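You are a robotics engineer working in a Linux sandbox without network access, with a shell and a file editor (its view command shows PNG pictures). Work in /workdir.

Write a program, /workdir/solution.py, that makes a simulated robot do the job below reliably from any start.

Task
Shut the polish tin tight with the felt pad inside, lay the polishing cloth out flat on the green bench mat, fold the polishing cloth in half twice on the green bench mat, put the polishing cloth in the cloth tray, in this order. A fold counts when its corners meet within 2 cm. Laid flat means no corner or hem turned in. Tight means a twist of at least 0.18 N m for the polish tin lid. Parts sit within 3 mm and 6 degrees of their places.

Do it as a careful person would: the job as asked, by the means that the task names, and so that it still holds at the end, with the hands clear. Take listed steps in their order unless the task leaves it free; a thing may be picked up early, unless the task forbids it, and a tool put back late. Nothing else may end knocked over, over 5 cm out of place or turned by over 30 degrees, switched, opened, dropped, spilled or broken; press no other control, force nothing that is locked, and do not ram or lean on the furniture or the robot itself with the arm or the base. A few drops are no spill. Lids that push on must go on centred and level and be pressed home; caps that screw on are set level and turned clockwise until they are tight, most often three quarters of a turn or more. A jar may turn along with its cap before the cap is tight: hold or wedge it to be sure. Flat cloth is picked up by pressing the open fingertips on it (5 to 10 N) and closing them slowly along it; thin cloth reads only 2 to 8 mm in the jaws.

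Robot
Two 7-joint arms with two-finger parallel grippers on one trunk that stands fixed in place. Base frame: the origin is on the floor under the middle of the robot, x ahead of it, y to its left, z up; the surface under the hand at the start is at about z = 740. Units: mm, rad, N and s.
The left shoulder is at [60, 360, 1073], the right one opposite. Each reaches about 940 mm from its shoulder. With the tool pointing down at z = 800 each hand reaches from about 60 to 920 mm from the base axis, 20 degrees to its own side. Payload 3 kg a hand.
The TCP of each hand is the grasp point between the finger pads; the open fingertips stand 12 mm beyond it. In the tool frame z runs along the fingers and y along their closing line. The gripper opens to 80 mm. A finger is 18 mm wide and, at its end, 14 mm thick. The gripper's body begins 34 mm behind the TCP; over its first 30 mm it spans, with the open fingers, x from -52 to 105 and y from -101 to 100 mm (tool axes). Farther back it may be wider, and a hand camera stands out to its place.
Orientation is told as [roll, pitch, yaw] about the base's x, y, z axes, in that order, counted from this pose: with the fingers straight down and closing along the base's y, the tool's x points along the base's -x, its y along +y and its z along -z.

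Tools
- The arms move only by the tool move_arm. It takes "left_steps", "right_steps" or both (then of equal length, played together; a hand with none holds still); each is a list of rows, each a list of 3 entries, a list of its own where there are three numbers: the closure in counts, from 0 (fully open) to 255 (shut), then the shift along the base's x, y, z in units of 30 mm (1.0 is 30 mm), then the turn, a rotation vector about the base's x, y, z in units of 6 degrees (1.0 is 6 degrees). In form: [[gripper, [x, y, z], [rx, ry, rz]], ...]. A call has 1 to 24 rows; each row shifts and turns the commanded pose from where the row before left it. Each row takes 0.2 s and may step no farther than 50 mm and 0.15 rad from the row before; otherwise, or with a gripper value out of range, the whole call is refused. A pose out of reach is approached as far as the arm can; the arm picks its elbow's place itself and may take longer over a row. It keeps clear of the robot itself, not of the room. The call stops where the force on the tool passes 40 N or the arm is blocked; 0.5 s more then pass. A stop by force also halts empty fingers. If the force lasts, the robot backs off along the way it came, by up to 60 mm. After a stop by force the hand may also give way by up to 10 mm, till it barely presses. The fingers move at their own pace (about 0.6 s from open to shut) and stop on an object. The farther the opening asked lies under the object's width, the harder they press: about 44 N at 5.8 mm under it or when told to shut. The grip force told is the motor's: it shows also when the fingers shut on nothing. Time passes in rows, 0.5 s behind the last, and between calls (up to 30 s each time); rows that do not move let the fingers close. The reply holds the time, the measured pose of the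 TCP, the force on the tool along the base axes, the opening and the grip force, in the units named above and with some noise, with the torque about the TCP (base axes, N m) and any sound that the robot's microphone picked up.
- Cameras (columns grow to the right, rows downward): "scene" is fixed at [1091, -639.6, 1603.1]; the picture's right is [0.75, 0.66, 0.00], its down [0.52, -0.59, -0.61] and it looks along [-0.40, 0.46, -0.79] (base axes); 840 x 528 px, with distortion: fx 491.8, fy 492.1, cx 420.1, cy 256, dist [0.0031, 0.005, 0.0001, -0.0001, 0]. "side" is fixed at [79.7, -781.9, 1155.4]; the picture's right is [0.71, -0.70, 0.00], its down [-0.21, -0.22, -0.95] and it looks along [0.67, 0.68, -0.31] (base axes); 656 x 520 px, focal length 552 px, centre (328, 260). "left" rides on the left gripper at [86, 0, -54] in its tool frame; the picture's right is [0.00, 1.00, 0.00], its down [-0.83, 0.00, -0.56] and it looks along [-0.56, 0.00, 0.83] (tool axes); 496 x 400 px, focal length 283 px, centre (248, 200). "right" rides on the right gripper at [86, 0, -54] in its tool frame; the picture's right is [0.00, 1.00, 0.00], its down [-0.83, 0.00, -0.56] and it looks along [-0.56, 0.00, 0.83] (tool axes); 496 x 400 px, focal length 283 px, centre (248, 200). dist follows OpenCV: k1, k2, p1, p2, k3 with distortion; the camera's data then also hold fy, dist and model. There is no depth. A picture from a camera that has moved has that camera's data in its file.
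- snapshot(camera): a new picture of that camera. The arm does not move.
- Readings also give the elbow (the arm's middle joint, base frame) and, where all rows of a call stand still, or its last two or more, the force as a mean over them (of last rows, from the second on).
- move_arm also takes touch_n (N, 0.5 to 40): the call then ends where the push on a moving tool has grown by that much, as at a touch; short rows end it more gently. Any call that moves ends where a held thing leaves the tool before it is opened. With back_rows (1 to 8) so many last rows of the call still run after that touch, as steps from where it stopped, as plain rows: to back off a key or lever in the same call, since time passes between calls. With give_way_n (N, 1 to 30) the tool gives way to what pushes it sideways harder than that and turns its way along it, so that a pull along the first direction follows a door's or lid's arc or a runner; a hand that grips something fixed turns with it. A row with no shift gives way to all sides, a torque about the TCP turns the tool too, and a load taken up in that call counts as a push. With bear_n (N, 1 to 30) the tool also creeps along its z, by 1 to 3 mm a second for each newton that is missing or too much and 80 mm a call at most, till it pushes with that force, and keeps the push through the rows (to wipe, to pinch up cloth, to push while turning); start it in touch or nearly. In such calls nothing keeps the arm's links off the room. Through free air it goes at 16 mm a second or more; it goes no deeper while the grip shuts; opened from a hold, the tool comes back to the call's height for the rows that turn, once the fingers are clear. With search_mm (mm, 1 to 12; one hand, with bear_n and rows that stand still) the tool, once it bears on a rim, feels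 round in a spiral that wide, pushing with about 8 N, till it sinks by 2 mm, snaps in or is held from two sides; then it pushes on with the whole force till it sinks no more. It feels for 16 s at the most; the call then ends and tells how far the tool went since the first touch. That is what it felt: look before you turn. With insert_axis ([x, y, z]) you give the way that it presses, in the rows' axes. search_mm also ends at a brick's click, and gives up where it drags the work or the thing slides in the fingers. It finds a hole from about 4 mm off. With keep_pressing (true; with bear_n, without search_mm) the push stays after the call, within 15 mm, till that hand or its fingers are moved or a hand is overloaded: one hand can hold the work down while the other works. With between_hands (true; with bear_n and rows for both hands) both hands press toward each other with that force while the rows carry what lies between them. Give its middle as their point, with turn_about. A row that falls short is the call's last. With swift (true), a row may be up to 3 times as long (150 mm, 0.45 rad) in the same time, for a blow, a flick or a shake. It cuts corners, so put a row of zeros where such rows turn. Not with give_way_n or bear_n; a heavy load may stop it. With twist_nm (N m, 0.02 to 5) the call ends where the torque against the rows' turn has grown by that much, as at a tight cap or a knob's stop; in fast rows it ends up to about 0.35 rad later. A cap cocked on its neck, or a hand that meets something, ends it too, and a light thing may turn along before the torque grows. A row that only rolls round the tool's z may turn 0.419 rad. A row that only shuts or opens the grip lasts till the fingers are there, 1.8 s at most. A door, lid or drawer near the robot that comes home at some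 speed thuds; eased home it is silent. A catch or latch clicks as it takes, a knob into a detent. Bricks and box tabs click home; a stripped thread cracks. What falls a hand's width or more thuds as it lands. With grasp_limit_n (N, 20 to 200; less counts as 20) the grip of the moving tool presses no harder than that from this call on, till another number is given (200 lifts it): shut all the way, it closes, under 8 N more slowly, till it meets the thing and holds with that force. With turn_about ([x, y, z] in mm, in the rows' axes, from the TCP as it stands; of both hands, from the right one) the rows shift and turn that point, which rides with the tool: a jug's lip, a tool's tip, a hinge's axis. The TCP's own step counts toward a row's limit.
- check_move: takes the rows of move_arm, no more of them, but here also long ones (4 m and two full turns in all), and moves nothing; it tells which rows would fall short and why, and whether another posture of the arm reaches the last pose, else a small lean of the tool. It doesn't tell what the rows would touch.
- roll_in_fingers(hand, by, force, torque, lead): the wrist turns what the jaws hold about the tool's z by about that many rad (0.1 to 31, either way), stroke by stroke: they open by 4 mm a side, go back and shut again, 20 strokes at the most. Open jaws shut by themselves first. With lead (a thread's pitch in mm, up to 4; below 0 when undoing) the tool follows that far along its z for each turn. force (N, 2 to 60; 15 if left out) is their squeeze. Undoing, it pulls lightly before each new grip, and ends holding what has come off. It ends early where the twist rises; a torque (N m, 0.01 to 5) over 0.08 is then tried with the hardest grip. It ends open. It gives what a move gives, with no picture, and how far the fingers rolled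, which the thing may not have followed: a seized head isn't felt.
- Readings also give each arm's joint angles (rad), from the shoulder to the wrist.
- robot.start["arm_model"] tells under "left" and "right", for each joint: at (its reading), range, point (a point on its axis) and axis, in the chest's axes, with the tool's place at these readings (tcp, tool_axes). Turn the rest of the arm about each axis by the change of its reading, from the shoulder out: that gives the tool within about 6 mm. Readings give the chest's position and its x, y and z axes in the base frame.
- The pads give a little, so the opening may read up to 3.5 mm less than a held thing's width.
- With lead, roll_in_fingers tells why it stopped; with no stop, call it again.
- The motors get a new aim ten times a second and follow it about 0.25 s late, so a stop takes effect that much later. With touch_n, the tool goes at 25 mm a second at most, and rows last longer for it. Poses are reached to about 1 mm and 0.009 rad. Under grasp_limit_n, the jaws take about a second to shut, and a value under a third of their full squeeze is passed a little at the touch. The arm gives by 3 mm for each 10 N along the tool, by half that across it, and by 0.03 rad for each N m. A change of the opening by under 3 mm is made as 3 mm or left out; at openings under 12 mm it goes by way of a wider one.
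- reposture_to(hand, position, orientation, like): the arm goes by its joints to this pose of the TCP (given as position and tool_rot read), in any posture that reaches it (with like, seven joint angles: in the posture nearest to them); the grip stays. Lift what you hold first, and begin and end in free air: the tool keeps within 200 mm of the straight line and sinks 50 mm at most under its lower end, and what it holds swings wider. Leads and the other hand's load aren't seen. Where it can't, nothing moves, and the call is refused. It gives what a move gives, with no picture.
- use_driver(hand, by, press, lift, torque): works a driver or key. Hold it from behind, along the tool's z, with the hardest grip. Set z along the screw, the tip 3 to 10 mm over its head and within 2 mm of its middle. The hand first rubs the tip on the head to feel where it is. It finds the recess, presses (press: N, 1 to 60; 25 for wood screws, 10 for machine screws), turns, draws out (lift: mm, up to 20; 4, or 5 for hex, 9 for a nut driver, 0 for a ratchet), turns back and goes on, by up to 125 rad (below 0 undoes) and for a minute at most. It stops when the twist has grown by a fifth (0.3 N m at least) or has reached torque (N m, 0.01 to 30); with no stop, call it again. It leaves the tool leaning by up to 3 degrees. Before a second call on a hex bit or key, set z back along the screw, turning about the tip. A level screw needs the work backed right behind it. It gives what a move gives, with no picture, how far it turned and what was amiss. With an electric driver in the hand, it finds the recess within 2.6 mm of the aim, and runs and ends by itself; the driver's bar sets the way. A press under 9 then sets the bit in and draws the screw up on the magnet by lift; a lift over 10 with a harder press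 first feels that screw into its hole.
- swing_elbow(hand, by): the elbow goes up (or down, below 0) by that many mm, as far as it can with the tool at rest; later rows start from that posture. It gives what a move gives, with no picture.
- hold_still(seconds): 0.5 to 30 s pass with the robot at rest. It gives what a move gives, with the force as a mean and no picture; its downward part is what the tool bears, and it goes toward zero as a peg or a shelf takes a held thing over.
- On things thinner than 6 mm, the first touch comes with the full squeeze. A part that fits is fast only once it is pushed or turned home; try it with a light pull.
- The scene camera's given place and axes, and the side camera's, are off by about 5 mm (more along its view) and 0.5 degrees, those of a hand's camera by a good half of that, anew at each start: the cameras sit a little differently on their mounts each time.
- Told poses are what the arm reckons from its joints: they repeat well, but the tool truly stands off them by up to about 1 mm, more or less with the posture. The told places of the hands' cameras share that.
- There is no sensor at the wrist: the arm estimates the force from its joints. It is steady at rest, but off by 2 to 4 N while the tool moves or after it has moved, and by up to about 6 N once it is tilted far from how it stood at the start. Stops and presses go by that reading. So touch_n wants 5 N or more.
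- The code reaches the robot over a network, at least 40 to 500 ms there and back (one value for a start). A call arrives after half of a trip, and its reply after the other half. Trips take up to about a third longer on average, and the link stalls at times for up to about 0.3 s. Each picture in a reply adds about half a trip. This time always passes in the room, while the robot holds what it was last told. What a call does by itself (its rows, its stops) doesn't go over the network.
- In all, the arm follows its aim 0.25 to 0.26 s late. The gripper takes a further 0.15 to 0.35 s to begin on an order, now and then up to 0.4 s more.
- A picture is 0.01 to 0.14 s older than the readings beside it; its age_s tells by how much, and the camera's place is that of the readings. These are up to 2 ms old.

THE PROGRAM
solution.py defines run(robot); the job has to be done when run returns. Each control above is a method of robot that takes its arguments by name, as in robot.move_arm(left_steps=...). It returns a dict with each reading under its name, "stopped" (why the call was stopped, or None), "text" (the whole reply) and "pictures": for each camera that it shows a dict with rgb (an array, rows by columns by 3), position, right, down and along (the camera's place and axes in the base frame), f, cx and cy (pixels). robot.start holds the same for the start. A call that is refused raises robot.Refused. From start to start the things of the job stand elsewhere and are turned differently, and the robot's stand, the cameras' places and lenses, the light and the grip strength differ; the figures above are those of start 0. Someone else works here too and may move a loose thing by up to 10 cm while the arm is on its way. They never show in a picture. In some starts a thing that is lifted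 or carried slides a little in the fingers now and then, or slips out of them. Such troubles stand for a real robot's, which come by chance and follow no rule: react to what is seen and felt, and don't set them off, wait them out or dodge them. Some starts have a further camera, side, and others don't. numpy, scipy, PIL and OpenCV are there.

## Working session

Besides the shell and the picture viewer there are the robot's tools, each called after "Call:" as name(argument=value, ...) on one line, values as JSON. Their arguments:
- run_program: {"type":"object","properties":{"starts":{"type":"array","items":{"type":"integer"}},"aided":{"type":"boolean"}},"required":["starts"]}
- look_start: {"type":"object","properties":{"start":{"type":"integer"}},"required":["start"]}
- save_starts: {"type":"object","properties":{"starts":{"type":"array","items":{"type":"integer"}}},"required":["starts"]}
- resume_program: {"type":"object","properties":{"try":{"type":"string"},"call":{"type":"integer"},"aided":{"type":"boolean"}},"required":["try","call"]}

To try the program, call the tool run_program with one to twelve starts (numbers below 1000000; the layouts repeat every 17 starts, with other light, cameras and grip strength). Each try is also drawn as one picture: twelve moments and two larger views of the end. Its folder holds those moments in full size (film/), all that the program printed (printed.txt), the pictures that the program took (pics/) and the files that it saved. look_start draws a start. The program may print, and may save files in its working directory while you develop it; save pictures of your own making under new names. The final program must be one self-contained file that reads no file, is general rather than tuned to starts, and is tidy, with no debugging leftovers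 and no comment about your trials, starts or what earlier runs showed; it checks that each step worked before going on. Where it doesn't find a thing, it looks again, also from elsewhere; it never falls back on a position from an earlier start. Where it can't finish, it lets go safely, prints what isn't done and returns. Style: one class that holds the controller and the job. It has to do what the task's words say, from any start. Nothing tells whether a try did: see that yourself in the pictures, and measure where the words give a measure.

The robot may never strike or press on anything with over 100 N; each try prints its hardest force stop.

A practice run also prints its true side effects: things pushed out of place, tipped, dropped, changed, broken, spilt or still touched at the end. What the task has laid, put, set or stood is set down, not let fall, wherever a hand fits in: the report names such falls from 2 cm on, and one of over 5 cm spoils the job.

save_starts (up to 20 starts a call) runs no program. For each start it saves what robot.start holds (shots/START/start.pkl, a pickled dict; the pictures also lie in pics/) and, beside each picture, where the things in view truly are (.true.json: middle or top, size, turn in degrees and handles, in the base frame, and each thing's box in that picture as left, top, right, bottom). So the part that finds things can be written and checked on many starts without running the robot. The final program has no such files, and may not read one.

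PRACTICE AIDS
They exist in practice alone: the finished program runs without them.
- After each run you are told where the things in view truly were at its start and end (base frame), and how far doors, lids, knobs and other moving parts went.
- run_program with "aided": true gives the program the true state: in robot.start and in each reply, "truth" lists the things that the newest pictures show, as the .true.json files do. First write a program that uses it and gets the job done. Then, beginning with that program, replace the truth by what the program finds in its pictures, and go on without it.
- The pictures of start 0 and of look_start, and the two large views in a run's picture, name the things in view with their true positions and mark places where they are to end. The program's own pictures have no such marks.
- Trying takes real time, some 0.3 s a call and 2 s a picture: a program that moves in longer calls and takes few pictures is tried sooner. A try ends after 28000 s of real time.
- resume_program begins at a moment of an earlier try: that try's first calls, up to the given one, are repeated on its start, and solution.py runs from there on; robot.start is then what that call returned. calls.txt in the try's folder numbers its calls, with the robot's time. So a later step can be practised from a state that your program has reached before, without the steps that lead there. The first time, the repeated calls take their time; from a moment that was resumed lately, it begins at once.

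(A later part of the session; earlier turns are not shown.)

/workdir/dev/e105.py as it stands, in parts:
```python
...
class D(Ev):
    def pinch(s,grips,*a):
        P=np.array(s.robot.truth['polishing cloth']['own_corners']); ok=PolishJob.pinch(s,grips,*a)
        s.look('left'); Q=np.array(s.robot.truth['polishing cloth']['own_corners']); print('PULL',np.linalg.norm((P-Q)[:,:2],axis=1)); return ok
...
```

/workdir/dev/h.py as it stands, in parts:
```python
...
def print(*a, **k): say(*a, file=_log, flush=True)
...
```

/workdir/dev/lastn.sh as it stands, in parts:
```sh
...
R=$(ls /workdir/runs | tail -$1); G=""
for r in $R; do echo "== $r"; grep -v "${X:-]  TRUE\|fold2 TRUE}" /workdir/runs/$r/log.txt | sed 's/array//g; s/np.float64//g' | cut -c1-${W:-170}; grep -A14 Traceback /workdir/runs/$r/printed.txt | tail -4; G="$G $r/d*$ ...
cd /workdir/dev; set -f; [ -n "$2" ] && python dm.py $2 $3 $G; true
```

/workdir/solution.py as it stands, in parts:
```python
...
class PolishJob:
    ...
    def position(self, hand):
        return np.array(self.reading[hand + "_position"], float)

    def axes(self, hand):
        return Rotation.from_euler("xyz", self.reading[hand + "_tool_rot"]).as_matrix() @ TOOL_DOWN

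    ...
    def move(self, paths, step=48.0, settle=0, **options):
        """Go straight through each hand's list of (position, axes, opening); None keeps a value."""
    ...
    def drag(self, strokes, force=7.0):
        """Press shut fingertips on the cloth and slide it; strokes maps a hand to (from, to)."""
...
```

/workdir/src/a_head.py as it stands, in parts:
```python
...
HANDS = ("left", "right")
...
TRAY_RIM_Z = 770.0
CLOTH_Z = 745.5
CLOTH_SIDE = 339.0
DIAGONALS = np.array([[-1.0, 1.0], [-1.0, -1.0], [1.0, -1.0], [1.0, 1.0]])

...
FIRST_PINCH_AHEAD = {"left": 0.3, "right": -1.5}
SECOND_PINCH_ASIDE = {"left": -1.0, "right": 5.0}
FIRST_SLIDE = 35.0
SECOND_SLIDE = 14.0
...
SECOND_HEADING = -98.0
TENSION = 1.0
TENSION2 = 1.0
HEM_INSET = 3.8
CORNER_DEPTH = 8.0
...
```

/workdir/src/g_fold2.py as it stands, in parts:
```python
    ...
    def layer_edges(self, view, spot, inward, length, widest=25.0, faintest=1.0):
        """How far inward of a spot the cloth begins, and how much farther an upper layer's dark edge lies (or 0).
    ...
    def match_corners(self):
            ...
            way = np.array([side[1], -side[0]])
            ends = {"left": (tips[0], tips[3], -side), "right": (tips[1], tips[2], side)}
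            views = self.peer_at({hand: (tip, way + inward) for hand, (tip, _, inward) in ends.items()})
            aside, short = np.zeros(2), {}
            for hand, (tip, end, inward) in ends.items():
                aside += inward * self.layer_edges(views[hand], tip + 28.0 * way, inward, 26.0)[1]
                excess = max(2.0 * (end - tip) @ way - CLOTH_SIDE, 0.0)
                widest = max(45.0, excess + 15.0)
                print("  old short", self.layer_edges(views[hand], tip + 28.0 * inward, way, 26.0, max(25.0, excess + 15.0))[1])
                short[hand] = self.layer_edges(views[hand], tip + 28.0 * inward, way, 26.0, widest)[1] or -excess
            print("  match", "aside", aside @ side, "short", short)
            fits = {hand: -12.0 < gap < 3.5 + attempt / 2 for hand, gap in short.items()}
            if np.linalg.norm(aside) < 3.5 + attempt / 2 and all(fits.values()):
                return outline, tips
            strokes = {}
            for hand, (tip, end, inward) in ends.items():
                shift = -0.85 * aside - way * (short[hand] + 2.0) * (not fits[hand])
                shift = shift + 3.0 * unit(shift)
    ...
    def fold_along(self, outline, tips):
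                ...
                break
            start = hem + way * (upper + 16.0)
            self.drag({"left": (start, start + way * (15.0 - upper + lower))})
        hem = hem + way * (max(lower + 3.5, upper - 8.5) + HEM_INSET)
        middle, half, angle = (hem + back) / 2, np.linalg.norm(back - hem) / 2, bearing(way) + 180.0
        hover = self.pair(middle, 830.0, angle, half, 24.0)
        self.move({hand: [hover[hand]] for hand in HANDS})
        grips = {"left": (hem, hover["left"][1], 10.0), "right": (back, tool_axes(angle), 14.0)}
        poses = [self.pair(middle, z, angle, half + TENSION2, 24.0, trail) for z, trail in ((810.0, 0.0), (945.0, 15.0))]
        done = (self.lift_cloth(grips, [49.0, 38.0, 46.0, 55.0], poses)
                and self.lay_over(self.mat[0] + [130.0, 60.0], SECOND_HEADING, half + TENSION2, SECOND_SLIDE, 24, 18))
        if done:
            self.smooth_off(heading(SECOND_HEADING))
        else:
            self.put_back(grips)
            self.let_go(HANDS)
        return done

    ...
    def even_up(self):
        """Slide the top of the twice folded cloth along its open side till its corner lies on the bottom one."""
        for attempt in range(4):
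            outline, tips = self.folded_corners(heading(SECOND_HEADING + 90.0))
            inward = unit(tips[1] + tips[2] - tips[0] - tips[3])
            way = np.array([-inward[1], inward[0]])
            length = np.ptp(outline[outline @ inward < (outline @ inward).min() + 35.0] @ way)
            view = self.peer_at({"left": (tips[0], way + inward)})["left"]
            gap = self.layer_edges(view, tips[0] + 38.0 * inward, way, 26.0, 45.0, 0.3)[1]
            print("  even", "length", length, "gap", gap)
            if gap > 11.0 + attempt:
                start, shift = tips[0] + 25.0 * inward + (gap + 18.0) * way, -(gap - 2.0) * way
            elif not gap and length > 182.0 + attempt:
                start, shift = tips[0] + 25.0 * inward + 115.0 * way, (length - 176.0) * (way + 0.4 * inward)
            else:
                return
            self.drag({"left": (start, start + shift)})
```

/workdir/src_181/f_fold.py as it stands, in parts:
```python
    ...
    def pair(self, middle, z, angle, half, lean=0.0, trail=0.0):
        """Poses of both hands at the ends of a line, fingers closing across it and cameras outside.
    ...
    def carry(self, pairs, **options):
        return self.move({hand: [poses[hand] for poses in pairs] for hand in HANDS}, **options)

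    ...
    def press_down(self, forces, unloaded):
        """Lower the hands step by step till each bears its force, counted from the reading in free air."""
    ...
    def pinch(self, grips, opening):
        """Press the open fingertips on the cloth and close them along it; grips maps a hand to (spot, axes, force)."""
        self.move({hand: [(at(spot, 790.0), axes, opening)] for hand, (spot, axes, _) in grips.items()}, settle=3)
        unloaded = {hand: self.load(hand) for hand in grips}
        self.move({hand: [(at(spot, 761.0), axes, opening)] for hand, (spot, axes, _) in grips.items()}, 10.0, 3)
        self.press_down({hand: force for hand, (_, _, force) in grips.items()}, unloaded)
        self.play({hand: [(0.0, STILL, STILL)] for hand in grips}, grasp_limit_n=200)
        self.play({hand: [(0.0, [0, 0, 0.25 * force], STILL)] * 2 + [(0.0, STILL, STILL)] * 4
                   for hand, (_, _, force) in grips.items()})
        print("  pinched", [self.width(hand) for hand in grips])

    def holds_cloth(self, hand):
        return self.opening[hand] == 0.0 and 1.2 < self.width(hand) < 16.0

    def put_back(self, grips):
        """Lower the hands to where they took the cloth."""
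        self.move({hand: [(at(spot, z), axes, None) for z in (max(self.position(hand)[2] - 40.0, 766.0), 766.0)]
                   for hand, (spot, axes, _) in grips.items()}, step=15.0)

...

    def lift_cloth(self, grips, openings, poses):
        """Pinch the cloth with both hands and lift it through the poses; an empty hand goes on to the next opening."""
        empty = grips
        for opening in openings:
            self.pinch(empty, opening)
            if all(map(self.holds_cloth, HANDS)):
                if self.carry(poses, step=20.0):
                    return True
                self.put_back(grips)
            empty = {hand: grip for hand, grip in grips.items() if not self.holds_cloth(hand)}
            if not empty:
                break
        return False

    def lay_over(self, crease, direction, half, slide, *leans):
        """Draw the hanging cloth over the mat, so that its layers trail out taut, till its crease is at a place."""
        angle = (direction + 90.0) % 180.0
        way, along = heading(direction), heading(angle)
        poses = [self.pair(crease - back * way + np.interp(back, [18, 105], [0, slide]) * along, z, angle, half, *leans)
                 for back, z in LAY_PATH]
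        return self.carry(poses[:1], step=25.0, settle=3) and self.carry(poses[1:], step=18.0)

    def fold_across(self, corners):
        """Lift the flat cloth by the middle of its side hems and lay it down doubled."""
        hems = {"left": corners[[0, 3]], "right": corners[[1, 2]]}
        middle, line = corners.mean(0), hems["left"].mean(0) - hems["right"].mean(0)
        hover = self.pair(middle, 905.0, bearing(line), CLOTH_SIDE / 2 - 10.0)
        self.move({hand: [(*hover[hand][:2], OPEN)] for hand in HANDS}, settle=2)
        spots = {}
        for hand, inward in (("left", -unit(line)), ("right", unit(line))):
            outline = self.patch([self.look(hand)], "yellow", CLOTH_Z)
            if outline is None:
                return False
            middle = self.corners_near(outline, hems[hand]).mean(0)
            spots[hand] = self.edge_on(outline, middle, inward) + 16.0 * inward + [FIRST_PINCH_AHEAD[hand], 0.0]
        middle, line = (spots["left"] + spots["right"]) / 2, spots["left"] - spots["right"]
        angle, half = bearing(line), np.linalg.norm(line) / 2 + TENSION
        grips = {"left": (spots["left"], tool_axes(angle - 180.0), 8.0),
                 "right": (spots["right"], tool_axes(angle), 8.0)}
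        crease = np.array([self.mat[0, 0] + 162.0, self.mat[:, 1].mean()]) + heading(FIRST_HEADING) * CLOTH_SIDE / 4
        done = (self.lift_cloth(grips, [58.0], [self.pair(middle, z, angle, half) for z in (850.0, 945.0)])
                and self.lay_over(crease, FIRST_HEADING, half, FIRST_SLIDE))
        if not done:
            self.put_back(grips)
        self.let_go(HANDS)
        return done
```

View /workdir/v/m.png

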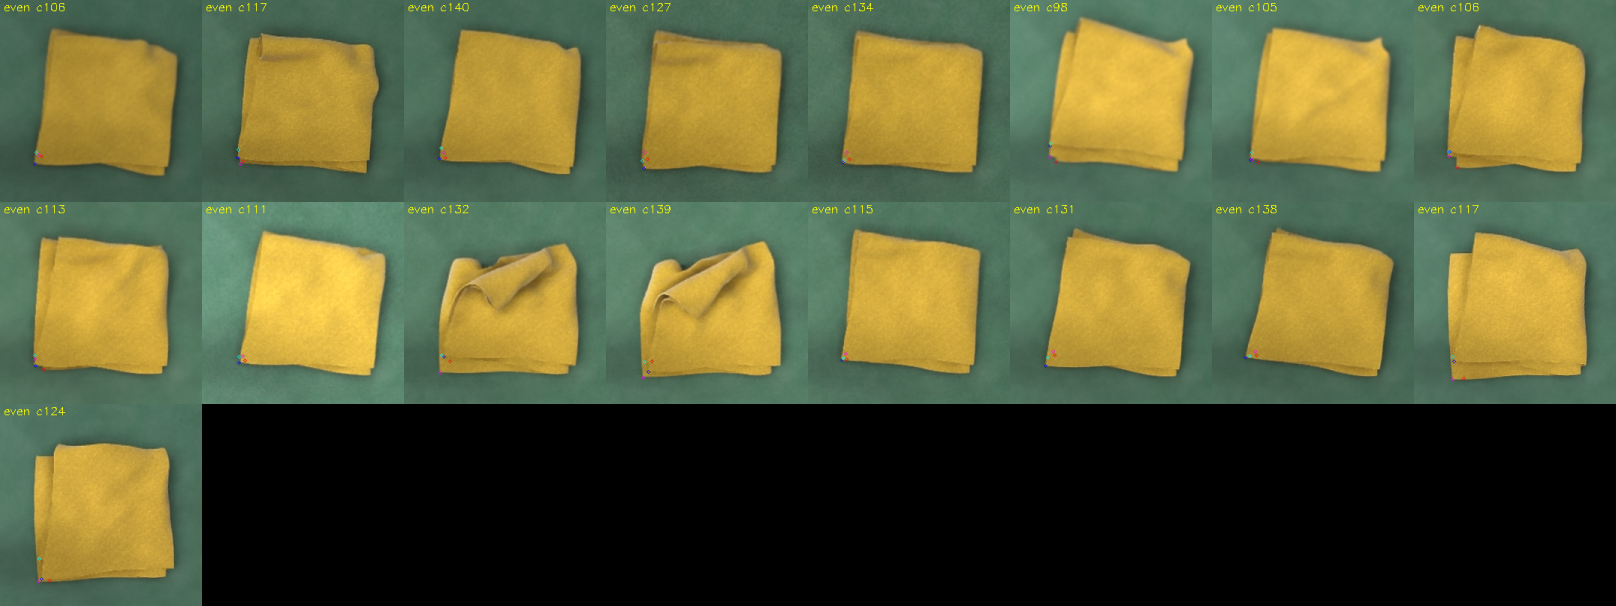

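```bash
cd /workdir/runs; tail -12 184_start1051/log.txt | cut -c1-260; grep -A22 ' edges' 184_start1053/log.txt | head -24| cut -c1-200; grep -A12 ' edges' 184_start1059/log.txt | cut -c1-200; grep -h -B2 ' match ' 184_*/log.txt | grep -v '^--' | paste - - - | sed -E 's/np.float64//g; s/([0-9]\.[0-9])[0-9]+/\1/g' | cut -c1-150
```

```text
     cover 0.962 seen-true [ 3.4  1.8  2.4 -0.8  2.7 -0.8  2.7  0.8] {'l': array([581. , 127. ,   7.9,  -6.7]), 'r': array([ 655., -182.,    0.,  -10.])}
  [49] stop=stopped in row 8 (left hand): the force on the tool passed i ('l', [587.5, 122.2, 758.2], [0.5, -0.2, 1.0], 0.0) ('r', [654.6, -186.8, 758.2], [0.0, -1.1, -0.9], 0.0) stops so far: 1, the hardest at 40 N
  [52 t=108.4] spread TRUE (569,137,1) (572,-204,1) (910,-202,1) (906,130,1) open 0.99 top 761.0
     cover 0.967 seen-true [ 3.4  0.8  3.4 -1.8  4.8  0.4  2.7 -1.2] {'l': array([812., 111.,   0.,  12.]), 'r': array([ 901. , -191. ,   -1.4,   -7.4])}
  [57 t=118.6] spread TRUE (569,137,1) (572,-204,1) (909,-205,1) (905,130,1) open 0.99 top 761.0
     cover 0.970 seen-true [ 2.3  1.7  3.5 -0.9  1.6 -0.8  2.6  0.8] {}
  lack [5.9 8.3] [761.1 760.6]
  lack [5.5 3. ] [758.4 757.9]
  lack [ 0.  -0.4] [758.  757.8]
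  pinched [0.0, 2.8]
PULL [ 3.2 20.4 19.2  4. ]
Stopped: one round only. Not done: lay the cloth out flat; fold the cloth twice; put the cloth in the tray.
  edges [-10.8  16.8 -13.5  19.5]
  lack [9.4 3. ] [761.5 768.4]
  lack [2.4 0.9] [760.3 767.8]
  lack [-1.1  1. ] [760.3 767.7]
  pinched [4.0, 0.0]
PULL [21.5 16.  17.5 19.2]
  lack [13.2] [760.8]
  lack [7.3] [758.7]
  lack [0.9] [758.5]
  pinched [1.8]
PULL [ 7.6 11.4  8.2  4.5]
  [105] HANG A(10,9,z32) B(-6,-15,z34) C(-10,-6,z29) D(12,4,z28)
  lack [ 9.3 10.2] [763.9 763.7]
  lack [3.7 6.9] [761.6 760. ]
  lack [1.  0.2] [761.4 759.5]
  [117 t=225.0] folded TRUE (624,-33,6) (619,-40,1) (616,-37,3) (635,-34,4) open 0.26 top 778.0
     FOLD2 A(0,3,z6) B(-4,-5,z1) C(-7,-2,z3) D(11,4,z4) max 19.3
  even length 173.84333278998452 gap 7.75
  rect [175.1 177.1] 1.01
  margin -264.0
   stage before [-11.   1.] [ 3. -3.] [19.  3.]
  tray [ 648. -532.  884. -297.] angle -5.463836669921875
  lack [6.5] [761.5]
  edges [-7.1 11.  -9.3 14.2]
  lack [ 8.2 13.5] [761.7 761.2]
  lack [1.  7.7] [760.1 758.1]
  lack [0.8 0.5] [759.9 758. ]
  pinched [3.5, 3.5]
PULL [20.  17.5 16.  21.3]
  [118] HANG A(2,14,z36) B(-20,-9,z44) C(-26,-1,z33) D(2,-1,z31)
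  lack [9.8 3.7] [763.7 764.3]
  lack [3.8 4.2] [761.6 762.1]
  lack [1.  3.9] [761.5 760. ]
  lack [1.2 1.9] [761.5 759.6]
  lack [-0.8  0.3] [761.4 759.2]
  [132 t=251.5] folded TRUE (628,-39,7) (622,-47,1) (607,-34,1) (630,-36,3) open 0.25 top 802.0
  old short 0.0	  old short 0.0	  match aside 9.0 short {'left': (-1.3), 'right': -0.0}
  old short 0.0	  old short 0.0	  match aside 0.0 short {'left': -0.0, 'right': -0.0}
  old short 14.5	  old short 0.0	  match aside 15.2 short {'left': (14.5), 'right': -0.0}
  old short 0.0	  old short 0.0	  match aside 0.0 short {'left': -0.0, 'right': -0.0}
  old short 0.0	  old short 0.0	  match aside 10.7 short {'left': -0.0, 'right': -0.0}
  old short 0.0	  old short 0.0	  match aside 0.0 short {'left': -0.0, 'right': (-4.9)}
  old short 0.0	  old short 0.0	  match aside 9.7 short {'left': (-0.0), 'right': -0.0}
  old short 0.0	  old short 0.0	  match aside 0.0 short {'left': -0.0, 'right': (-2.5)}
  old short 0.0	  old short 0.0	  match aside 7.5 short {'left': -0.0, 'right': (-6.7)}
  old short 0.0	  old short 0.0	  match aside 0.0 short {'left': -0.0, 'right': (-3.1)}
  old short 0.0	  old short 0.0	  match aside 10.2 short {'left': (-2.5), 'right': -0.0}
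  old short 0.0	  old short 0.0	  match aside 3.2 short {'left': -0.0, 'right': (-4.3)}
  old short 0.0	  old short 0.0	  match aside 8.4 short {'left': -0.0, 'right': (-10.2)}
  old short 0.0	  old short 0.0	  match aside 0.0 short {'left': -0.0, 'right': (-8.1)}
  old short 0.0	  old short 0.0	  match aside 8.7 short {'left': -0.0, 'right': (-9.6)}
  old short 0.0	  old short 0.0	  match aside 0.0 short {'left': -0.0, 'right': (-6.8)}
  old short 0.0	  old short 0.0	  match aside 7.5 short {'left': -0.0, 'right': (-3.8)}
  old short 0.0	  old short 0.0	  match aside 3.0 short {'left': -0.0, 'right': (-0.6)}
  old short 0.0	  old short 0.0	  match aside 8.2 short {'left': -0.0, 'right': (-7.6)}
  old short 0.0	  old short 0.0	  match aside 0.0 short {'left': -0.0, 'right': (-8.0)}
  old short 0.0	  old short 0.0	  match aside 8.7 short {'left': (-1.3), 'right': -0.0}
  old short 0.0	  old short 0.0	  match aside 3.7 short {'left': -0.0, 'right': (-3.2)}
```

```bash
cd /workdir/runs; python - <<'E'
import glob,re,numpy as np
for f in sorted(glob.glob('1[5-8][0-9]_*/log.txt')):
    L=open(f).read().split('\n')
    idx=[i for i,l in enumerate(L) if l.startswith('  edges')]
    if not idx: continue
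    seg=L[idx[-1]:]; P=[]; H=None
    for l in seg:
        if 'pinched' in l: P.append(l.split('pinched')[1].strip())
        if 'HANG' in l: H=l; break
    if H and (len(P)>1 or float(re.findall(r'\d+\.\d',P[0])[-1])<1.85):
        c=np.array([[float(a),float(b)] for a,b in re.findall(r'[ABCD]\((-?\d+),(-?\d+),',H)])
        print(f.split('/')[0],P,'D-C',c[3,0]-c[2,0],'A-B',c[0,0]-c[1,0],[l.strip() for l in seg if 'lack' in l][0])
E
grep -B14 ' edges' 184_start1053/log.txt | cut -c1-160 | tail -15
```

```text
168_start118 ['[3.4, 1.4]'] D-C 0.0 A-B -23.0 lack [10.3  2.6] [761.4 768.3]
168_start119 ['[2.8, 0.0]', '[7.4]'] D-C 13.0 A-B -4.0 lack [9.2 3.5] [761.1 767.9]
168_start120 ['[3.6, 0.0]', '[9.0]'] D-C 8.0 A-B -25.0 lack [9.9 6.3] [761.3 765.4]
169_start139 ['[6.2, 1.6]'] D-C 11.0 A-B -15.0 lack [9.9 3.7] [761.4 768.2]
170_start143 ['[5.0, 0.0]', '[4.0]'] D-C 6.0 A-B -2.0 lack [ 8.1 12.7] [761.6 760.8]
172_start161 ['[4.4, 0.0]', '[2.9]'] D-C 22.0 A-B 9.0 lack [ 8.4 14.6] [760.9 760.8]
178_start1001 ['[4.2, 0.0]', '[0.4]', '[7.2]'] D-C 20.0 A-B 6.0 lack [8.2 1. ] [761.1 769. ]
178_start1002 ['[3.2, 1.5]'] D-C -12.0 A-B -12.0 lack [10.8  3.5] [761.7 768.6]
178_start1003 ['[2.9, 1.7]'] D-C -10.0 A-B -21.0 lack [8.2 0.8] [761.4 769.5]
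180_start1025 ['[6.1, 1.6]'] D-C 20.0 A-B 17.0 lack [ 7.5 10.5] [761.3 761.2]
181_start1037 ['[6.4, 1.7]'] D-C 10.0 A-B 15.0 lack [11.  12.5] [760.7 761. ]
181_start1042 ['[4.4, 1.7]'] D-C 20.0 A-B 19.0 lack [ 9.7 12.4] [761.1 761.1]
184_start1053 ['[4.0, 0.0]', '[1.8]'] D-C 22.0 A-B 16.0 lack [9.4 3. ] [761.5 768.4]
  [69] HANG A(-37,1,z53) B(303,5,z34) C(320,10,z38) D(-20,15,z42)
  [75 t=149.1] folded TRUE (727,153,1) (591,-161,3) (591,-178,1) (709,143,1) open 0.53 top 763.0
     T-B [14.  15.1] [-5.3 16.2]
  rect [183.4 363.7] 1.03
  old short 14.5
  old short 0.0
  match aside 15.250000000000002 short {'left': np.float64(14.5), 'right': -0.0}
  [83 t=160.8] folded TRUE (705,144,3) (588,-175,2) (591,-178,1) (709,143,1) open 0.52 top 762.0
     T-B [-4.1 -0.3] [-3.8  1.9]
  rect [179.8 348.1] 0.99
  old short 0.0
  old short 0.0
  match aside 0.0 short {'left': -0.0, 'right': -0.0}
  MID edge-tips -1.7086752311590352 -3.1714047851057963
  edges [-10.8  16.8 -13.5  19.5]
```

```bash
cd /workdir; python - <<'E'
p='src/f_fold.py'; s=open(p).read()
s=s.replace('''        self.press_down({hand: force for hand, (_, _, force) in grips.items()}, unloaded)
''','''        forces = {hand: force for hand, (_, _, force) in grips.items()}
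        self.press_down(forces, unloaded)
        for hand in grips:
            if self.position(hand)[2] > PROPPED_Z:
                print("  propped", hand)
                self.move({hand: [(self.position(hand) - 7.0 * self.axes(hand)[:, 0] - [0, 0, 6], None, None)]}, 3.0, 3)
                self.press_down(forces, unloaded)
''')
s=s.replace('''        """Press the open fingertips on the cloth and close them along it; grips maps a hand to (spot, axes, force)."""''','''        """Press the open fingertips on the cloth and close them along it; grips maps a hand to (spot, axes, force).

        A crease that stands on edge and props the fingers up is rolled flat first.
        """''')
old=s[s.index('    def lift_cloth'):s.index('    def lay_over')]
new='''    def lift_cloth(self, tries, poses):
        """Pinch the cloth with both hands and lift it through the poses; an empty hand goes on to the next try."""
        empty = HANDS
        for grips, opening in tries:
            self.pinch({hand: grips[hand] for hand in empty}, opening)
            if all(map(self.holds_cloth, HANDS)):
                if self.carry(poses, step=20.0):
                    return True
                self.put_back(grips)
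            empty = [hand for hand in HANDS if not self.holds_cloth(hand)]
            if not empty:
                break
        return False

'''
s=s.replace(old,new)
s=s.replace("self.lift_cloth(grips, [58.0], [","self.lift_cloth([(grips, 58.0)], [")
open(p,'w').write(s)
p='src/g_fold2.py'; s=open(p).read()
s=s.replace('''                print("  old short", self.layer_edges(views[hand], tip + 28.0 * inward, way, 26.0, max(25.0, excess + 15.0))[1])
''','')
s=s.replace('''        poses = [self.pair(middle, z, angle, half + TENSION2, 24.0, trail) for z, trail in ((810.0, 0.0), (945.0, 15.0))]
        done = (self.lift_cloth(grips, [49.0, 38.0, 46.0, 55.0], poses)
                and self.lay_over(self.mat[0] + [130.0, 60.0], SECOND_HEADING, half + TENSION2, SECOND_SLIDE, 24, 18))''','''        again = dict(grips, right=(back + REPINCH_ASIDE * side, *grips["right"][1:]))
        poses = [self.pair(middle, z, angle, half + TENSION, 24.0, trail) for z, trail in ((810.0, 0.0), (945.0, 15.0))]
        done = (self.lift_cloth([(grips, 49.0), (again, 38.0), (again, 46.0), (again, 55.0)], poses)
                and self.lay_over(self.mat[0] + [130.0, 60.0], SECOND_HEADING, half + TENSION, SECOND_SLIDE, 24, 18))''')
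s=s.replace('''                start, shift = tips[0] + 25.0 * inward + (gap + 18.0) * way, -(gap - 2.0) * way
            elif not gap and length > 182.0 + attempt:
                start, shift = tips[0] + 25.0 * inward + 115.0 * way, (length - 176.0) * (way + 0.4 * inward)
            else:
                return
            self.drag({"left": (start, start + shift)})''','''                depth, shift = gap + 18.0 if attempt else length - 22.0, -(gap - 2.0) * way
            elif not gap and length > 181.0 + attempt:
                depth, shift = 115.0, (length - 176.0) * (way + 0.4 * inward)
            else:
                return
            start = tips[0] + 28.0 * inward + depth * way
            self.drag({"left": (start, start + shift)})''')
open(p,'w').write(s)
p='src/a_head.py'; s=open(p).read()
s=s.replace('TENSION2 = 1.0\n','').replace('SECOND_PINCH_ASIDE = {"left": -1.0, "right": 5.0}','SECOND_PINCH_ASIDE = {"left": -1.0, "right": 1.0}\nREPINCH_ASIDE = -3.0').replace('CLOTH_Z = 745.5\n','CLOTH_Z = 745.5\nPROPPED_Z = 763.5\n')
open(p,'w').write(s)
E
cd dev; ./var.sh e105.py 103 'ROUNDS=2;VARS=[[dict(RIGHT=1.5),dict(RIGHT=-1.0)]]'; python -m py_compile ../solution.py
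cat > sum2.sh <<'E'
cd /workdir/runs; for r in $1_*; do echo == $r $(grep WIPE1 $r/log.txt) $(grep pinched $r/log.txt | tail -n +2 | sed 's/pinched//') $(grep -c ' match ' $r/log.txt) $(grep -E 'propped|raked' $r/log.txt | awk '{print $1,$2}'); grep -E "FOLD2|  even|Stopped" $r/log.txt | sed -E 's/,z[0-9]+//g; s/([0-9]\.[0-9])[0-9]+/\1/g; s/ +FOLD2//' | tr '\n' '|' | cut -c1-420; echo; done; grep -l Traceback $1_*/printed.txt; cd ../dev; python dm.py 8 0.75 "$1_*/d*_even.png"; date
E
```

```text
(no output)
```

Call:
run_program(starts=[1068,1069,1070,1071,1072,1073,1074,1075,1076,1077,1078,1079], aided=true)

```text
start 1068: the program ran to its end; ended at 283 s after 153 calls; force stops 0; side effects: none; picture: runs/185_start1068/film.png
truly, at the start (base frame, mm): polish tin middle [645.0, 237.0, 760.0], turned -65.0 degrees; felt pad middle [679.0, 352.0, 746.0], turned -54.0 degrees; polish tin lid middle [832.0, 255.0, 746.0], turned -79.0 degrees; polishing cloth middle [765.0, -29.0, 759.0], its own corners [[660.0, 30.0, 745.0], [696.0, -147.0, 745.0], [853.0, -97.0, 745.0], [822.0, 87.0, 745.0]], 33% lying open; green bench mat top [765.0, -50.0, 744.0], turned -90.0 degrees; cloth tray top [765.0, -415.0, 744.0], turned -90.0 degrees; cloth tray middle [765.0, -415.0, 755.0], turned -90.0 degrees
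truly, at the end (base frame, mm): polish tin middle [645.0, 237.0, 760.0], turned -65.0 degrees; felt pad middle [679.0, 352.0, 746.0], turned -54.0 degrees; polish tin lid middle [832.0, 255.0, 746.0], turned -79.0 degrees; polishing cloth middle [764.0, -415.0, 749.0], its own corners [[679.0, -334.0, 750.0], [684.0, -333.0, 746.0], [693.0, -331.0, 746.0], [688.0, -331.0, 748.0]], 25% lying open; green bench mat top [765.0, -50.0, 744.0], turned -90.0 degrees; cloth tray top [765.0, -415.0, 744.0], turned -90.0 degrees; cloth tray middle [765.0, -415.0, 755.0], turned -90.0 degrees

start 1069: the program ran to its end; ended at 331 s after 169 calls; force stops 1, the hardest at 40 N; side effects: none; picture: runs/185_start1069/film.png
truly, at the start (base frame, mm): polish tin middle [726.0, 248.0, 760.0], turned -79.0 degrees; felt pad middle [793.0, 366.0, 746.0], turned -71.0 degrees; polish tin lid middle [855.0, 244.0, 746.0], turned -110.0 degrees; polishing cloth middle [765.0, -29.0, 759.0], its own corners [[660.0, 30.0, 745.0], [696.0, -147.0, 745.0], [853.0, -96.0, 745.0], [822.0, 88.0, 745.0]], 33% lying open; green bench mat top [765.0, -50.0, 744.0], turned -90.0 degrees; cloth tray top [765.0, -415.0, 744.0], turned -90.0 degrees; cloth tray middle [765.0, -415.0, 755.0], turned -90.0 degrees
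truly, at the end (base frame, mm): polish tin middle [726.0, 248.0, 760.0], turned -79.0 degrees; felt pad middle [793.0, 366.0, 746.0], turned -71.0 degrees; polish tin lid middle [855.0, 244.0, 746.0], turned -110.0 degrees; polishing cloth middle [762.0, -422.0, 750.0], its own corners [[676.0, -326.0, 746.0], [683.0, -347.0, 745.0], [685.0, -361.0, 747.0], [680.0, -332.0, 745.0]], 28% lying open; green bench mat top [765.0, -50.0, 744.0], turned -90.0 degrees; cloth tray top [765.0, -415.0, 744.0], turned -90.0 degrees; cloth tray middle [765.0, -415.0, 755.0], turned -90.0 degrees

start 1070: the program ran to its end; ended at 254 s after 138 calls; force stops 1, the hardest at 40 N; side effects: none; picture: runs/185_start1070/film.png
truly, at the start (base frame, mm): polish tin middle [696.0, 284.0, 760.0], turned -88.0 degrees; felt pad middle [760.0, 358.0, 746.0], turned -83.0 degrees; polish tin lid middle [804.0, 241.0, 746.0], turned -113.0 degrees; polishing cloth middle [765.0, -29.0, 759.0], its own corners [[660.0, 30.0, 745.0], [696.0, -147.0, 745.0], [853.0, -96.0, 745.0], [822.0, 88.0, 745.0]], 33% lying open; green bench mat top [765.0, -50.0, 744.0], turned -90.0 degrees; cloth tray top [765.0, -415.0, 744.0], turned -90.0 degrees
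truly, at the end (base frame, mm): polish tin middle [696.0, 284.0, 760.0], turned -88.0 degrees; felt pad middle [760.0, 358.0, 746.0], turned -83.0 degrees; polish tin lid middle [804.0, 241.0, 746.0], turned -113.0 degrees; polishing cloth middle [758.0, -416.0, 750.0], its own corners [[680.0, -330.0, 750.0], [675.0, -332.0, 746.0], [688.0, -329.0, 747.0], [692.0, -329.0, 748.0]], 25% lying open; green bench mat top [765.0, -50.0, 744.0], turned -90.0 degrees; cloth tray top [765.0, -415.0, 744.0], turned -90.0 degrees; cloth tray middle [765.0, -415.0, 755.0], turned -90.0 degrees

start 1071: the program ran to its end; ended at 293 s after 148 calls; force stops 0; side effects: none; picture: runs/185_start1071/film.png
truly, at the start (base frame, mm): polish tin middle [674.0, 251.0, 760.0], turned -78.0 degrees; felt pad middle [795.0, 379.0, 746.0], turned -65.0 degrees; polish tin lid middle [816.0, 240.0, 746.0], turned -101.0 degrees; polishing cloth middle [765.0, -29.0, 759.0], its own corners [[660.0, 30.0, 745.0], [696.0, -147.0, 745.0], [853.0, -96.0, 745.0], [822.0, 88.0, 745.0]], 33% lying open; green bench mat top [765.0, -50.0, 744.0], turned -90.0 degrees; cloth tray top [765.0, -415.0, 744.0], turned -90.0 degrees; cloth tray middle [765.0, -415.0, 755.0], turned -90.0 degrees
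truly, at the end (base frame, mm): polish tin middle [623.0, 254.0, 760.0], turned -68.0 degrees; felt pad middle [795.0, 379.0, 746.0], turned -65.0 degrees; polish tin lid middle [816.0, 240.0, 746.0], turned -101.0 degrees; polishing cloth middle [761.0, -411.0, 749.0], its own corners [[679.0, -333.0, 750.0], [676.0, -335.0, 746.0], [684.0, -331.0, 747.0], [678.0, -330.0, 748.0]], 27% lying open; green bench mat top [765.0, -50.0, 744.0], turned -90.0 degrees; cloth tray top [765.0, -415.0, 744.0], turned -90.0 degrees; cloth tray middle [765.0, -415.0, 755.0], turned -90.0 degrees

start 1072: the program ran to its end; ended at 281 s after 148 calls; force stops 1, the hardest at 40 N; side effects: none; picture: runs/185_start1072/film.png
truly, at the start (base frame, mm): polish tin middle [687.0, 235.0, 760.0], turned -112.0 degrees; felt pad middle [807.0, 321.0, 746.0], turned -122.0 degrees; polish tin lid middle [805.0, 237.0, 746.0], turned -76.0 degrees; polishing cloth middle [765.0, -29.0, 759.0], its own corners [[660.0, 30.0, 745.0], [696.0, -147.0, 745.0], [853.0, -96.0, 745.0], [822.0, 88.0, 745.0]], 33% lying open; green bench mat top [765.0, -50.0, 744.0], turned -90.0 degrees; cloth tray top [765.0, -415.0, 744.0], turned -90.0 degrees; cloth tray middle [765.0, -415.0, 755.0], turned -90.0 degrees
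truly, at the end (base frame, mm): polish tin middle [687.0, 235.0, 760.0], turned -112.0 degrees; felt pad middle [807.0, 321.0, 746.0], turned -122.0 degrees; polish tin lid middle [805.0, 237.0, 746.0], turned -76.0 degrees; polishing cloth middle [763.0, -416.0, 749.0], its own corners [[681.0, -331.0, 750.0], [683.0, -336.0, 746.0], [693.0, -333.0, 746.0], [683.0, -329.0, 748.0]], 25% lying open; green bench mat top [765.0, -50.0, 744.0], turned -90.0 degrees; cloth tray top [765.0, -415.0, 744.0], turned -90.0 degrees; cloth tray middle [765.0, -415.0, 755.0], turned -90.0 degrees

start 1073: the program ran to its end; ended at 473 s after 252 calls; force stops 1, the hardest at 40 N; side effects: none; picture: runs/185_start1073/film.png
truly, at the start (base frame, mm): polish tin middle [633.0, 241.0, 760.0], turned -107.0 degrees; felt pad middle [719.0, 248.0, 746.0], turned -114.0 degrees; polish tin lid middle [827.0, 230.0, 746.0], turned -102.0 degrees; polishing cloth middle [765.0, -29.0, 759.0], its own corners [[660.0, 30.0, 745.0], [696.0, -147.0, 745.0], [853.0, -96.0, 745.0], [822.0, 88.0, 745.0]], 33% lying open; green bench mat top [765.0, -50.0, 744.0], turned -90.0 degrees; cloth tray top [765.0, -415.0, 744.0], turned -90.0 degrees
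truly, at the end (base frame, mm): polish tin middle [633.0, 241.0, 760.0], turned -107.0 degrees; felt pad middle [719.0, 248.0, 746.0], turned -114.0 degrees; polish tin lid middle [827.0, 230.0, 746.0], turned -102.0 degrees; polishing cloth middle [766.0, -418.0, 749.0], its own corners [[687.0, -333.0, 750.0], [688.0, -333.0, 747.0], [696.0, -331.0, 747.0], [698.0, -332.0, 748.0]], 27% lying open; green bench mat top [765.0, -50.0, 744.0], turned -90.0 degrees; cloth tray top [765.0, -415.0, 744.0], turned -90.0 degrees; cloth tray middle [765.0, -415.0, 755.0], turned -90.0 degrees

start 1074: the program ran to its end; ended at 229 s after 122 calls; force stops 1, the hardest at 40 N; side effects: none; picture: runs/185_start1074/film.png
truly, at the start (base frame, mm): polish tin middle [674.0, 214.0, 760.0], turned -89.0 degrees; felt pad middle [747.0, 285.0, 746.0], turned -83.0 degrees; polish tin lid middle [827.0, 219.0, 746.0], turned -91.0 degrees; polishing cloth middle [765.0, -29.0, 759.0], its own corners [[660.0, 30.0, 745.0], [696.0, -147.0, 745.0], [853.0, -96.0, 745.0], [822.0, 88.0, 745.0]], 33% lying open; green bench mat top [765.0, -50.0, 744.0], turned -90.0 degrees; cloth tray top [765.0, -415.0, 744.0], turned -90.0 degrees; cloth tray middle [765.0, -415.0, 755.0], turned -90.0 degrees
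truly, at the end (base frame, mm): polish tin middle [641.0, 254.0, 760.0], turned -85.0 degrees; felt pad middle [747.0, 285.0, 746.0], turned -83.0 degrees; polish tin lid middle [827.0, 219.0, 746.0], turned -91.0 degrees; polishing cloth middle [771.0, -416.0, 749.0], its own corners [[701.0, -319.0, 750.0], [704.0, -325.0, 746.0], [719.0, -321.0, 747.0], [711.0, -318.0, 748.0]], 26% lying open; green bench mat top [765.0, -50.0, 744.0], turned -90.0 degrees; cloth tray top [765.0, -415.0, 744.0], turned -90.0 degrees; cloth tray middle [765.0, -415.0, 755.0], turned -90.0 degrees

start 1075: the program ran to its end; ended at 297 s after 159 calls; force stops 2, the hardest at 40 N; side effects: none; picture: runs/185_start1075/film.png
truly, at the start (base frame, mm): polish tin middle [658.0, 248.0, 760.0], turned -102.0 degrees; felt pad middle [732.0, 351.0, 746.0], turned -63.0 degrees; polish tin lid middle [756.0, 230.0, 746.0], turned -118.0 degrees; polishing cloth middle [765.0, -29.0, 759.0], its own corners [[660.0, 30.0, 745.0], [696.0, -147.0, 745.0], [853.0, -97.0, 745.0], [822.0, 87.0, 745.0]], 33% lying open; green bench mat top [765.0, -50.0, 744.0], turned -90.0 degrees; cloth tray top [765.0, -415.0, 744.0], turned -90.0 degrees; cloth tray middle [765.0, -415.0, 755.0], turned -90.0 degrees
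truly, at the end (base frame, mm): polish tin middle [658.0, 248.0, 760.0], turned -102.0 degrees; felt pad middle [732.0, 351.0, 746.0], turned -63.0 degrees; polish tin lid middle [756.0, 230.0, 746.0], turned -118.0 degrees; polishing cloth middle [766.0, -414.0, 749.0], its own corners [[693.0, -322.0, 750.0], [699.0, -323.0, 746.0], [703.0, -323.0, 747.0], [705.0, -318.0, 748.0]], 26% lying open; green bench mat top [765.0, -50.0, 744.0], turned -90.0 degrees; cloth tray top [765.0, -415.0, 744.0], turned -90.0 degrees; cloth tray middle [765.0, -415.0, 755.0], turned -90.0 degrees

start 1076: the program ran to its end; ended at 273 s after 144 calls; force stops 1, the hardest at 40 N; side effects: none; picture: runs/185_start1076/film.png
truly, at the start (base frame, mm): polish tin middle [634.0, 258.0, 760.0], turned -80.0 degrees; felt pad middle [857.0, 350.0, 746.0], turned -60.0 degrees; polish tin lid middle [848.0, 232.0, 746.0], turned -92.0 degrees; polishing cloth middle [765.0, -29.0, 759.0], its own corners [[660.0, 30.0, 745.0], [696.0, -147.0, 745.0], [853.0, -96.0, 745.0], [822.0, 88.0, 745.0]], 33% lying open; green bench mat top [765.0, -50.0, 744.0], turned -90.0 degrees; cloth tray top [765.0, -415.0, 744.0], turned -90.0 degrees; cloth tray middle [765.0, -415.0, 755.0], turned -90.0 degrees
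truly, at the end (base frame, mm): polish tin middle [634.0, 258.0, 760.0], turned -80.0 degrees; felt pad middle [857.0, 350.0, 746.0], turned -60.0 degrees; polish tin lid middle [848.0, 232.0, 746.0], turned -92.0 degrees; polishing cloth middle [760.0, -420.0, 750.0], its own corners [[675.0, -331.0, 749.0], [690.0, -337.0, 745.0], [693.0, -337.0, 747.0], [676.0, -336.0, 747.0]], 26% lying open; green bench mat top [765.0, -50.0, 744.0], turned -90.0 degrees; cloth tray top [765.0, -415.0, 744.0], turned -90.0 degrees; cloth tray middle [765.0, -415.0, 755.0], turned -90.0 degrees

start 1077: the program ran to its end; ended at 343 s after 178 calls; force stops 1, the hardest at 40 N; side effects: none; picture: runs/185_start1077/film.png
truly, at the start (base frame, mm): polish tin middle [665.0, 236.0, 760.0], turned -109.0 degrees; felt pad middle [769.0, 316.0, 746.0], turned -82.0 degrees; polish tin lid middle [804.0, 225.0, 746.0], turned -89.0 degrees; polishing cloth middle [765.0, -29.0, 759.0], its own corners [[660.0, 30.0, 745.0], [696.0, -147.0, 745.0], [853.0, -96.0, 745.0], [822.0, 88.0, 745.0]], 33% lying open; green bench mat top [765.0, -50.0, 744.0], turned -90.0 degrees; cloth tray top [765.0, -415.0, 744.0], turned -90.0 degrees; cloth tray middle [765.0, -415.0, 755.0], turned -90.0 degrees
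truly, at the end (base frame, mm): polish tin middle [617.0, 309.0, 760.0], turned -110.0 degrees; felt pad middle [769.0, 316.0, 746.0], turned -82.0 degrees; polish tin lid middle [804.0, 225.0, 746.0], turned -89.0 degrees; polishing cloth middle [760.0, -415.0, 749.0], its own corners [[678.0, -328.0, 750.0], [678.0, -332.0, 745.0], [690.0, -333.0, 747.0], [690.0, -329.0, 748.0]], 25% lying open; green bench mat top [765.0, -50.0, 744.0], turned -90.0 degrees; cloth tray top [765.0, -415.0, 744.0], turned -90.0 degrees; cloth tray middle [765.0, -415.0, 755.0], turned -90.0 degrees

start 1078: the program ran to its end; ended at 413 s after 210 calls; force stops 0; side effects: none; picture: runs/185_start1078/film.png
truly, at the start (base frame, mm): polish tin middle [677.0, 254.0, 760.0], turned -60.0 degrees; felt pad middle [742.0, 377.0, 746.0], turned -62.0 degrees; polish tin lid middle [825.0, 229.0, 746.0], turned -93.0 degrees; polishing cloth middle [765.0, -29.0, 759.0], its own corners [[660.0, 30.0, 745.0], [696.0, -147.0, 745.0], [853.0, -96.0, 745.0], [822.0, 88.0, 745.0]], 33% lying open; green bench mat top [765.0, -50.0, 744.0], turned -90.0 degrees; cloth tray top [765.0, -415.0, 744.0], turned -90.0 degrees
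truly, at the end (base frame, mm): polish tin middle [677.0, 254.0, 760.0], turned -60.0 degrees; felt pad middle [742.0, 377.0, 746.0], turned -62.0 degrees; polish tin lid middle [825.0, 229.0, 746.0], turned -93.0 degrees; polishing cloth middle [762.0, -413.0, 749.0], its own corners [[676.0, -335.0, 750.0], [680.0, -332.0, 746.0], [691.0, -330.0, 747.0], [684.0, -330.0, 748.0]], 26% lying open; green bench mat top [765.0, -50.0, 744.0], turned -90.0 degrees; cloth tray top [765.0, -415.0, 744.0], turned -90.0 degrees; cloth tray middle [765.0, -415.0, 755.0], turned -90.0 degrees

start 1079: the program ran to its end; ended at 314 s after 172 calls; force stops 0; side effects: none; picture: runs/185_start1079/film.png
truly, at the start (base frame, mm): polish tin middle [643.0, 227.0, 760.0], turned -96.0 degrees; felt pad middle [763.0, 354.0, 746.0], turned -60.0 degrees; polish tin lid middle [762.0, 238.0, 746.0], turned -73.0 degrees; polishing cloth middle [765.0, -29.0, 759.0], its own corners [[660.0, 30.0, 745.0], [696.0, -147.0, 745.0], [853.0, -96.0, 745.0], [822.0, 88.0, 745.0]], 33% lying open; green bench mat top [765.0, -50.0, 744.0], turned -90.0 degrees; cloth tray top [765.0, -415.0, 744.0], turned -90.0 degrees; cloth tray middle [765.0, -415.0, 755.0], turned -90.0 degrees
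truly, at the end (base frame, mm): polish tin middle [643.0, 227.0, 760.0], turned -96.0 degrees; felt pad middle [763.0, 354.0, 746.0], turned -60.0 degrees; polish tin lid middle [762.0, 238.0, 746.0], turned -73.0 degrees; polishing cloth middle [762.0, -418.0, 750.0], its own corners [[680.0, -331.0, 749.0], [684.0, -333.0, 746.0], [700.0, -334.0, 747.0], [687.0, -330.0, 748.0]], 25% lying open; green bench mat top [765.0, -50.0, 744.0], turned -90.0 degrees; cloth tray top [765.0, -415.0, 744.0], turned -90.0 degrees; cloth tray middle [765.0, -415.0, 755.0], turned -90.0 degrees
```

```bash
bash /workdir/dev/sum2.sh 185
```

```text
== 185_start1068 WIPE1 RIGH1.5 [4.2, 5.7] 2 raked 3.0
 A(-7,2) B(1,-2) C(5,-1) D(1,1) max 12.4|  even length 180.9 gap 0.0| A(-7,-2) B(-2,0) C(7,0) D(3,1) max 14.6| A(-7,-3) B(-2,-1) C(7,2) D(2,2) max 14.9|

== 185_start1069 WIPE1 RIGH-1.0 [2.5, 7.3] 2 raked 2.2
 A(-4,18) B(5,-10) C(3,-18) D(-3,11) max 36.1|  even length 177.8 gap 5.2| A(-4,16) B(2,-6) C(3,-20) D(-1,10) max 36.1| A(-7,15) B(3,-5) C(7,-19) D(-2,9) max 36.2|

== 185_start1070 WIPE1 RIGH1.5 [4.0, 2.2] 2 raked 2.9
 A(-6,2) B(-5,-5) C(3,1) D(8,2) max 14.5|  even length 177.2 gap 0.0| A(-3,-0) B(-9,-1) C(4,1) D(9,0) max 18.1| A(-4,-1) B(-8,-3) C(4,2) D(8,2) max 17.4|

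== 185_start1071 WIPE1 RIGH-1.0 [4.1, 7.8] 2 raked 3.1
 A(-9,2) B(3,-3) C(8,-1) D(-3,2) max 17.0|  even length 182.7 gap 0.0| A(-3,3) B(1,-3) C(6,-1) D(-4,1) max 10.4|  even length 175.6 gap 4.0| A(-1,-1) B(-3,-2) C(5,-0) D(-1,3) max 9.1| A(-0,-1) B(-3,-3) C(5,2) D(-2,2) max 9.0|

== 185_start1072 WIPE1 RIGH1.5 [3.9, 5.1] 2 raked 3.1
 A(-4,4) B(-1,-6) C(6,-3) D(-1,5) max 13.3|  even length 175.3 gap 0.0| A(-4,1) B(-3,-4) C(8,-1) D(-1,4) max 12.4| A(-4,1) B(-1,-4) C(8,0) D(-2,3) max 12.8|

== 185_start1073 WIPE1 RIGH-1.0 [2.9, 3.0] [4.4, 7.7] 2 raked 1.6
 A(-12,0) B(5,-1) C(13,1) D(-6,0) max 24.2|  even length 189.7 gap 0.0| A(-2,5) B(-1,-4) C(8,-2) D(-4,1) max 12.4|  even length 176.2 gap 0.0| A(-5,-0) B(-5,-1) C(3,1) D(6,1) max 11.2| A(-5,-1) B(-4,-1) C(4,2) D(6,1) max 11.2|

== 185_start1074 WIPE1 RIGH1.5 [3.6, 2.0] 1 raked 2.4
 A(-7,3) B(-2,-9) C(7,1) D(2,5) max 15.1|  even length 177.2 gap 0.0| A(-8,1) B(-4,-5) C(10,1) D(2,3) max 18.4|

== 185_start1075 WIPE1 RIGH-1.0 [3.0, 5.8] 2 raked 1.9
 A(-8,3) B(-0,-2) C(4,-4) D(5,3) max 13.9|  even length 180.6 gap 0.0| A(-7,-1) B(-1,-2) C(3,-1) D(4,4) max 12.8|

== 185_start1076 WIPE1 RIGH1.5 [3.0, 9.5] 2 raked 2.9
 A(-8,6) B(7,-3) C(9,-3) D(-7,1) max 18.8|  even length 184.7 gap 6.5| A(-8,5) B(6,-1) C(10,-3) D(-7,-0) max 19.8| A(-9,3) B(7,-1) C(10,-0) D(-7,-2) max 19.1|

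== 185_start1077 WIPE1 RIGH-1.0 [4.1, 4.5] 2 raked 2.5
 A(-7,4) B(-3,-5) C(4,-2) D(5,3) max 12.6|  even length 177.9 gap 0.0| A(-5,4) B(-7,-1) C(6,-4) D(6,1) max 13.8| A(-6,2) B(-6,-2) C(6,-2) D(6,2) max 13.3|

== 185_start1078 WIPE1 RIGH1.5 [4.3, 7.8] 2 raked 2.0
 A(-12,-0) B(4,-2) C(9,1) D(-1,1) max 21.2|  even length 187.4 gap 0.0| A(-4,4) B(1,-4) C(5,-1) D(-2,1) max 10.4|  even length 176.6 gap 0.0| A(-7,-3) B(-2,0) C(8,2) D(2,2) max 15.6| A(-6,-4) B(-3,-1) C(8,3) D(1,2) max 16.1|

== 185_start1079 WIPE1 RIGH-1.0 [5.6, 9.5] 2 raked 0.0 raked 3.2
 A(-11,2) B(1,-3) C(10,-2) D(-0,2) max 22.2|  even length 185.3 gap 0.0| A(-4,6) B(-1,-4) C(8,-3) D(-3,1) max 15.2|  even length 176.5 gap 0.0| A(-5,6) B(-1,-4) C(8,-3) D(-2,1) max 16.1| A(-7,3) B(-5,-0) C(12,-4) D(0,2) max 20.2| A(-8,-0) B(-4,-2) C(12,-0) D(-1,2) max 20.3|

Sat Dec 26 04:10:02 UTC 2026
```

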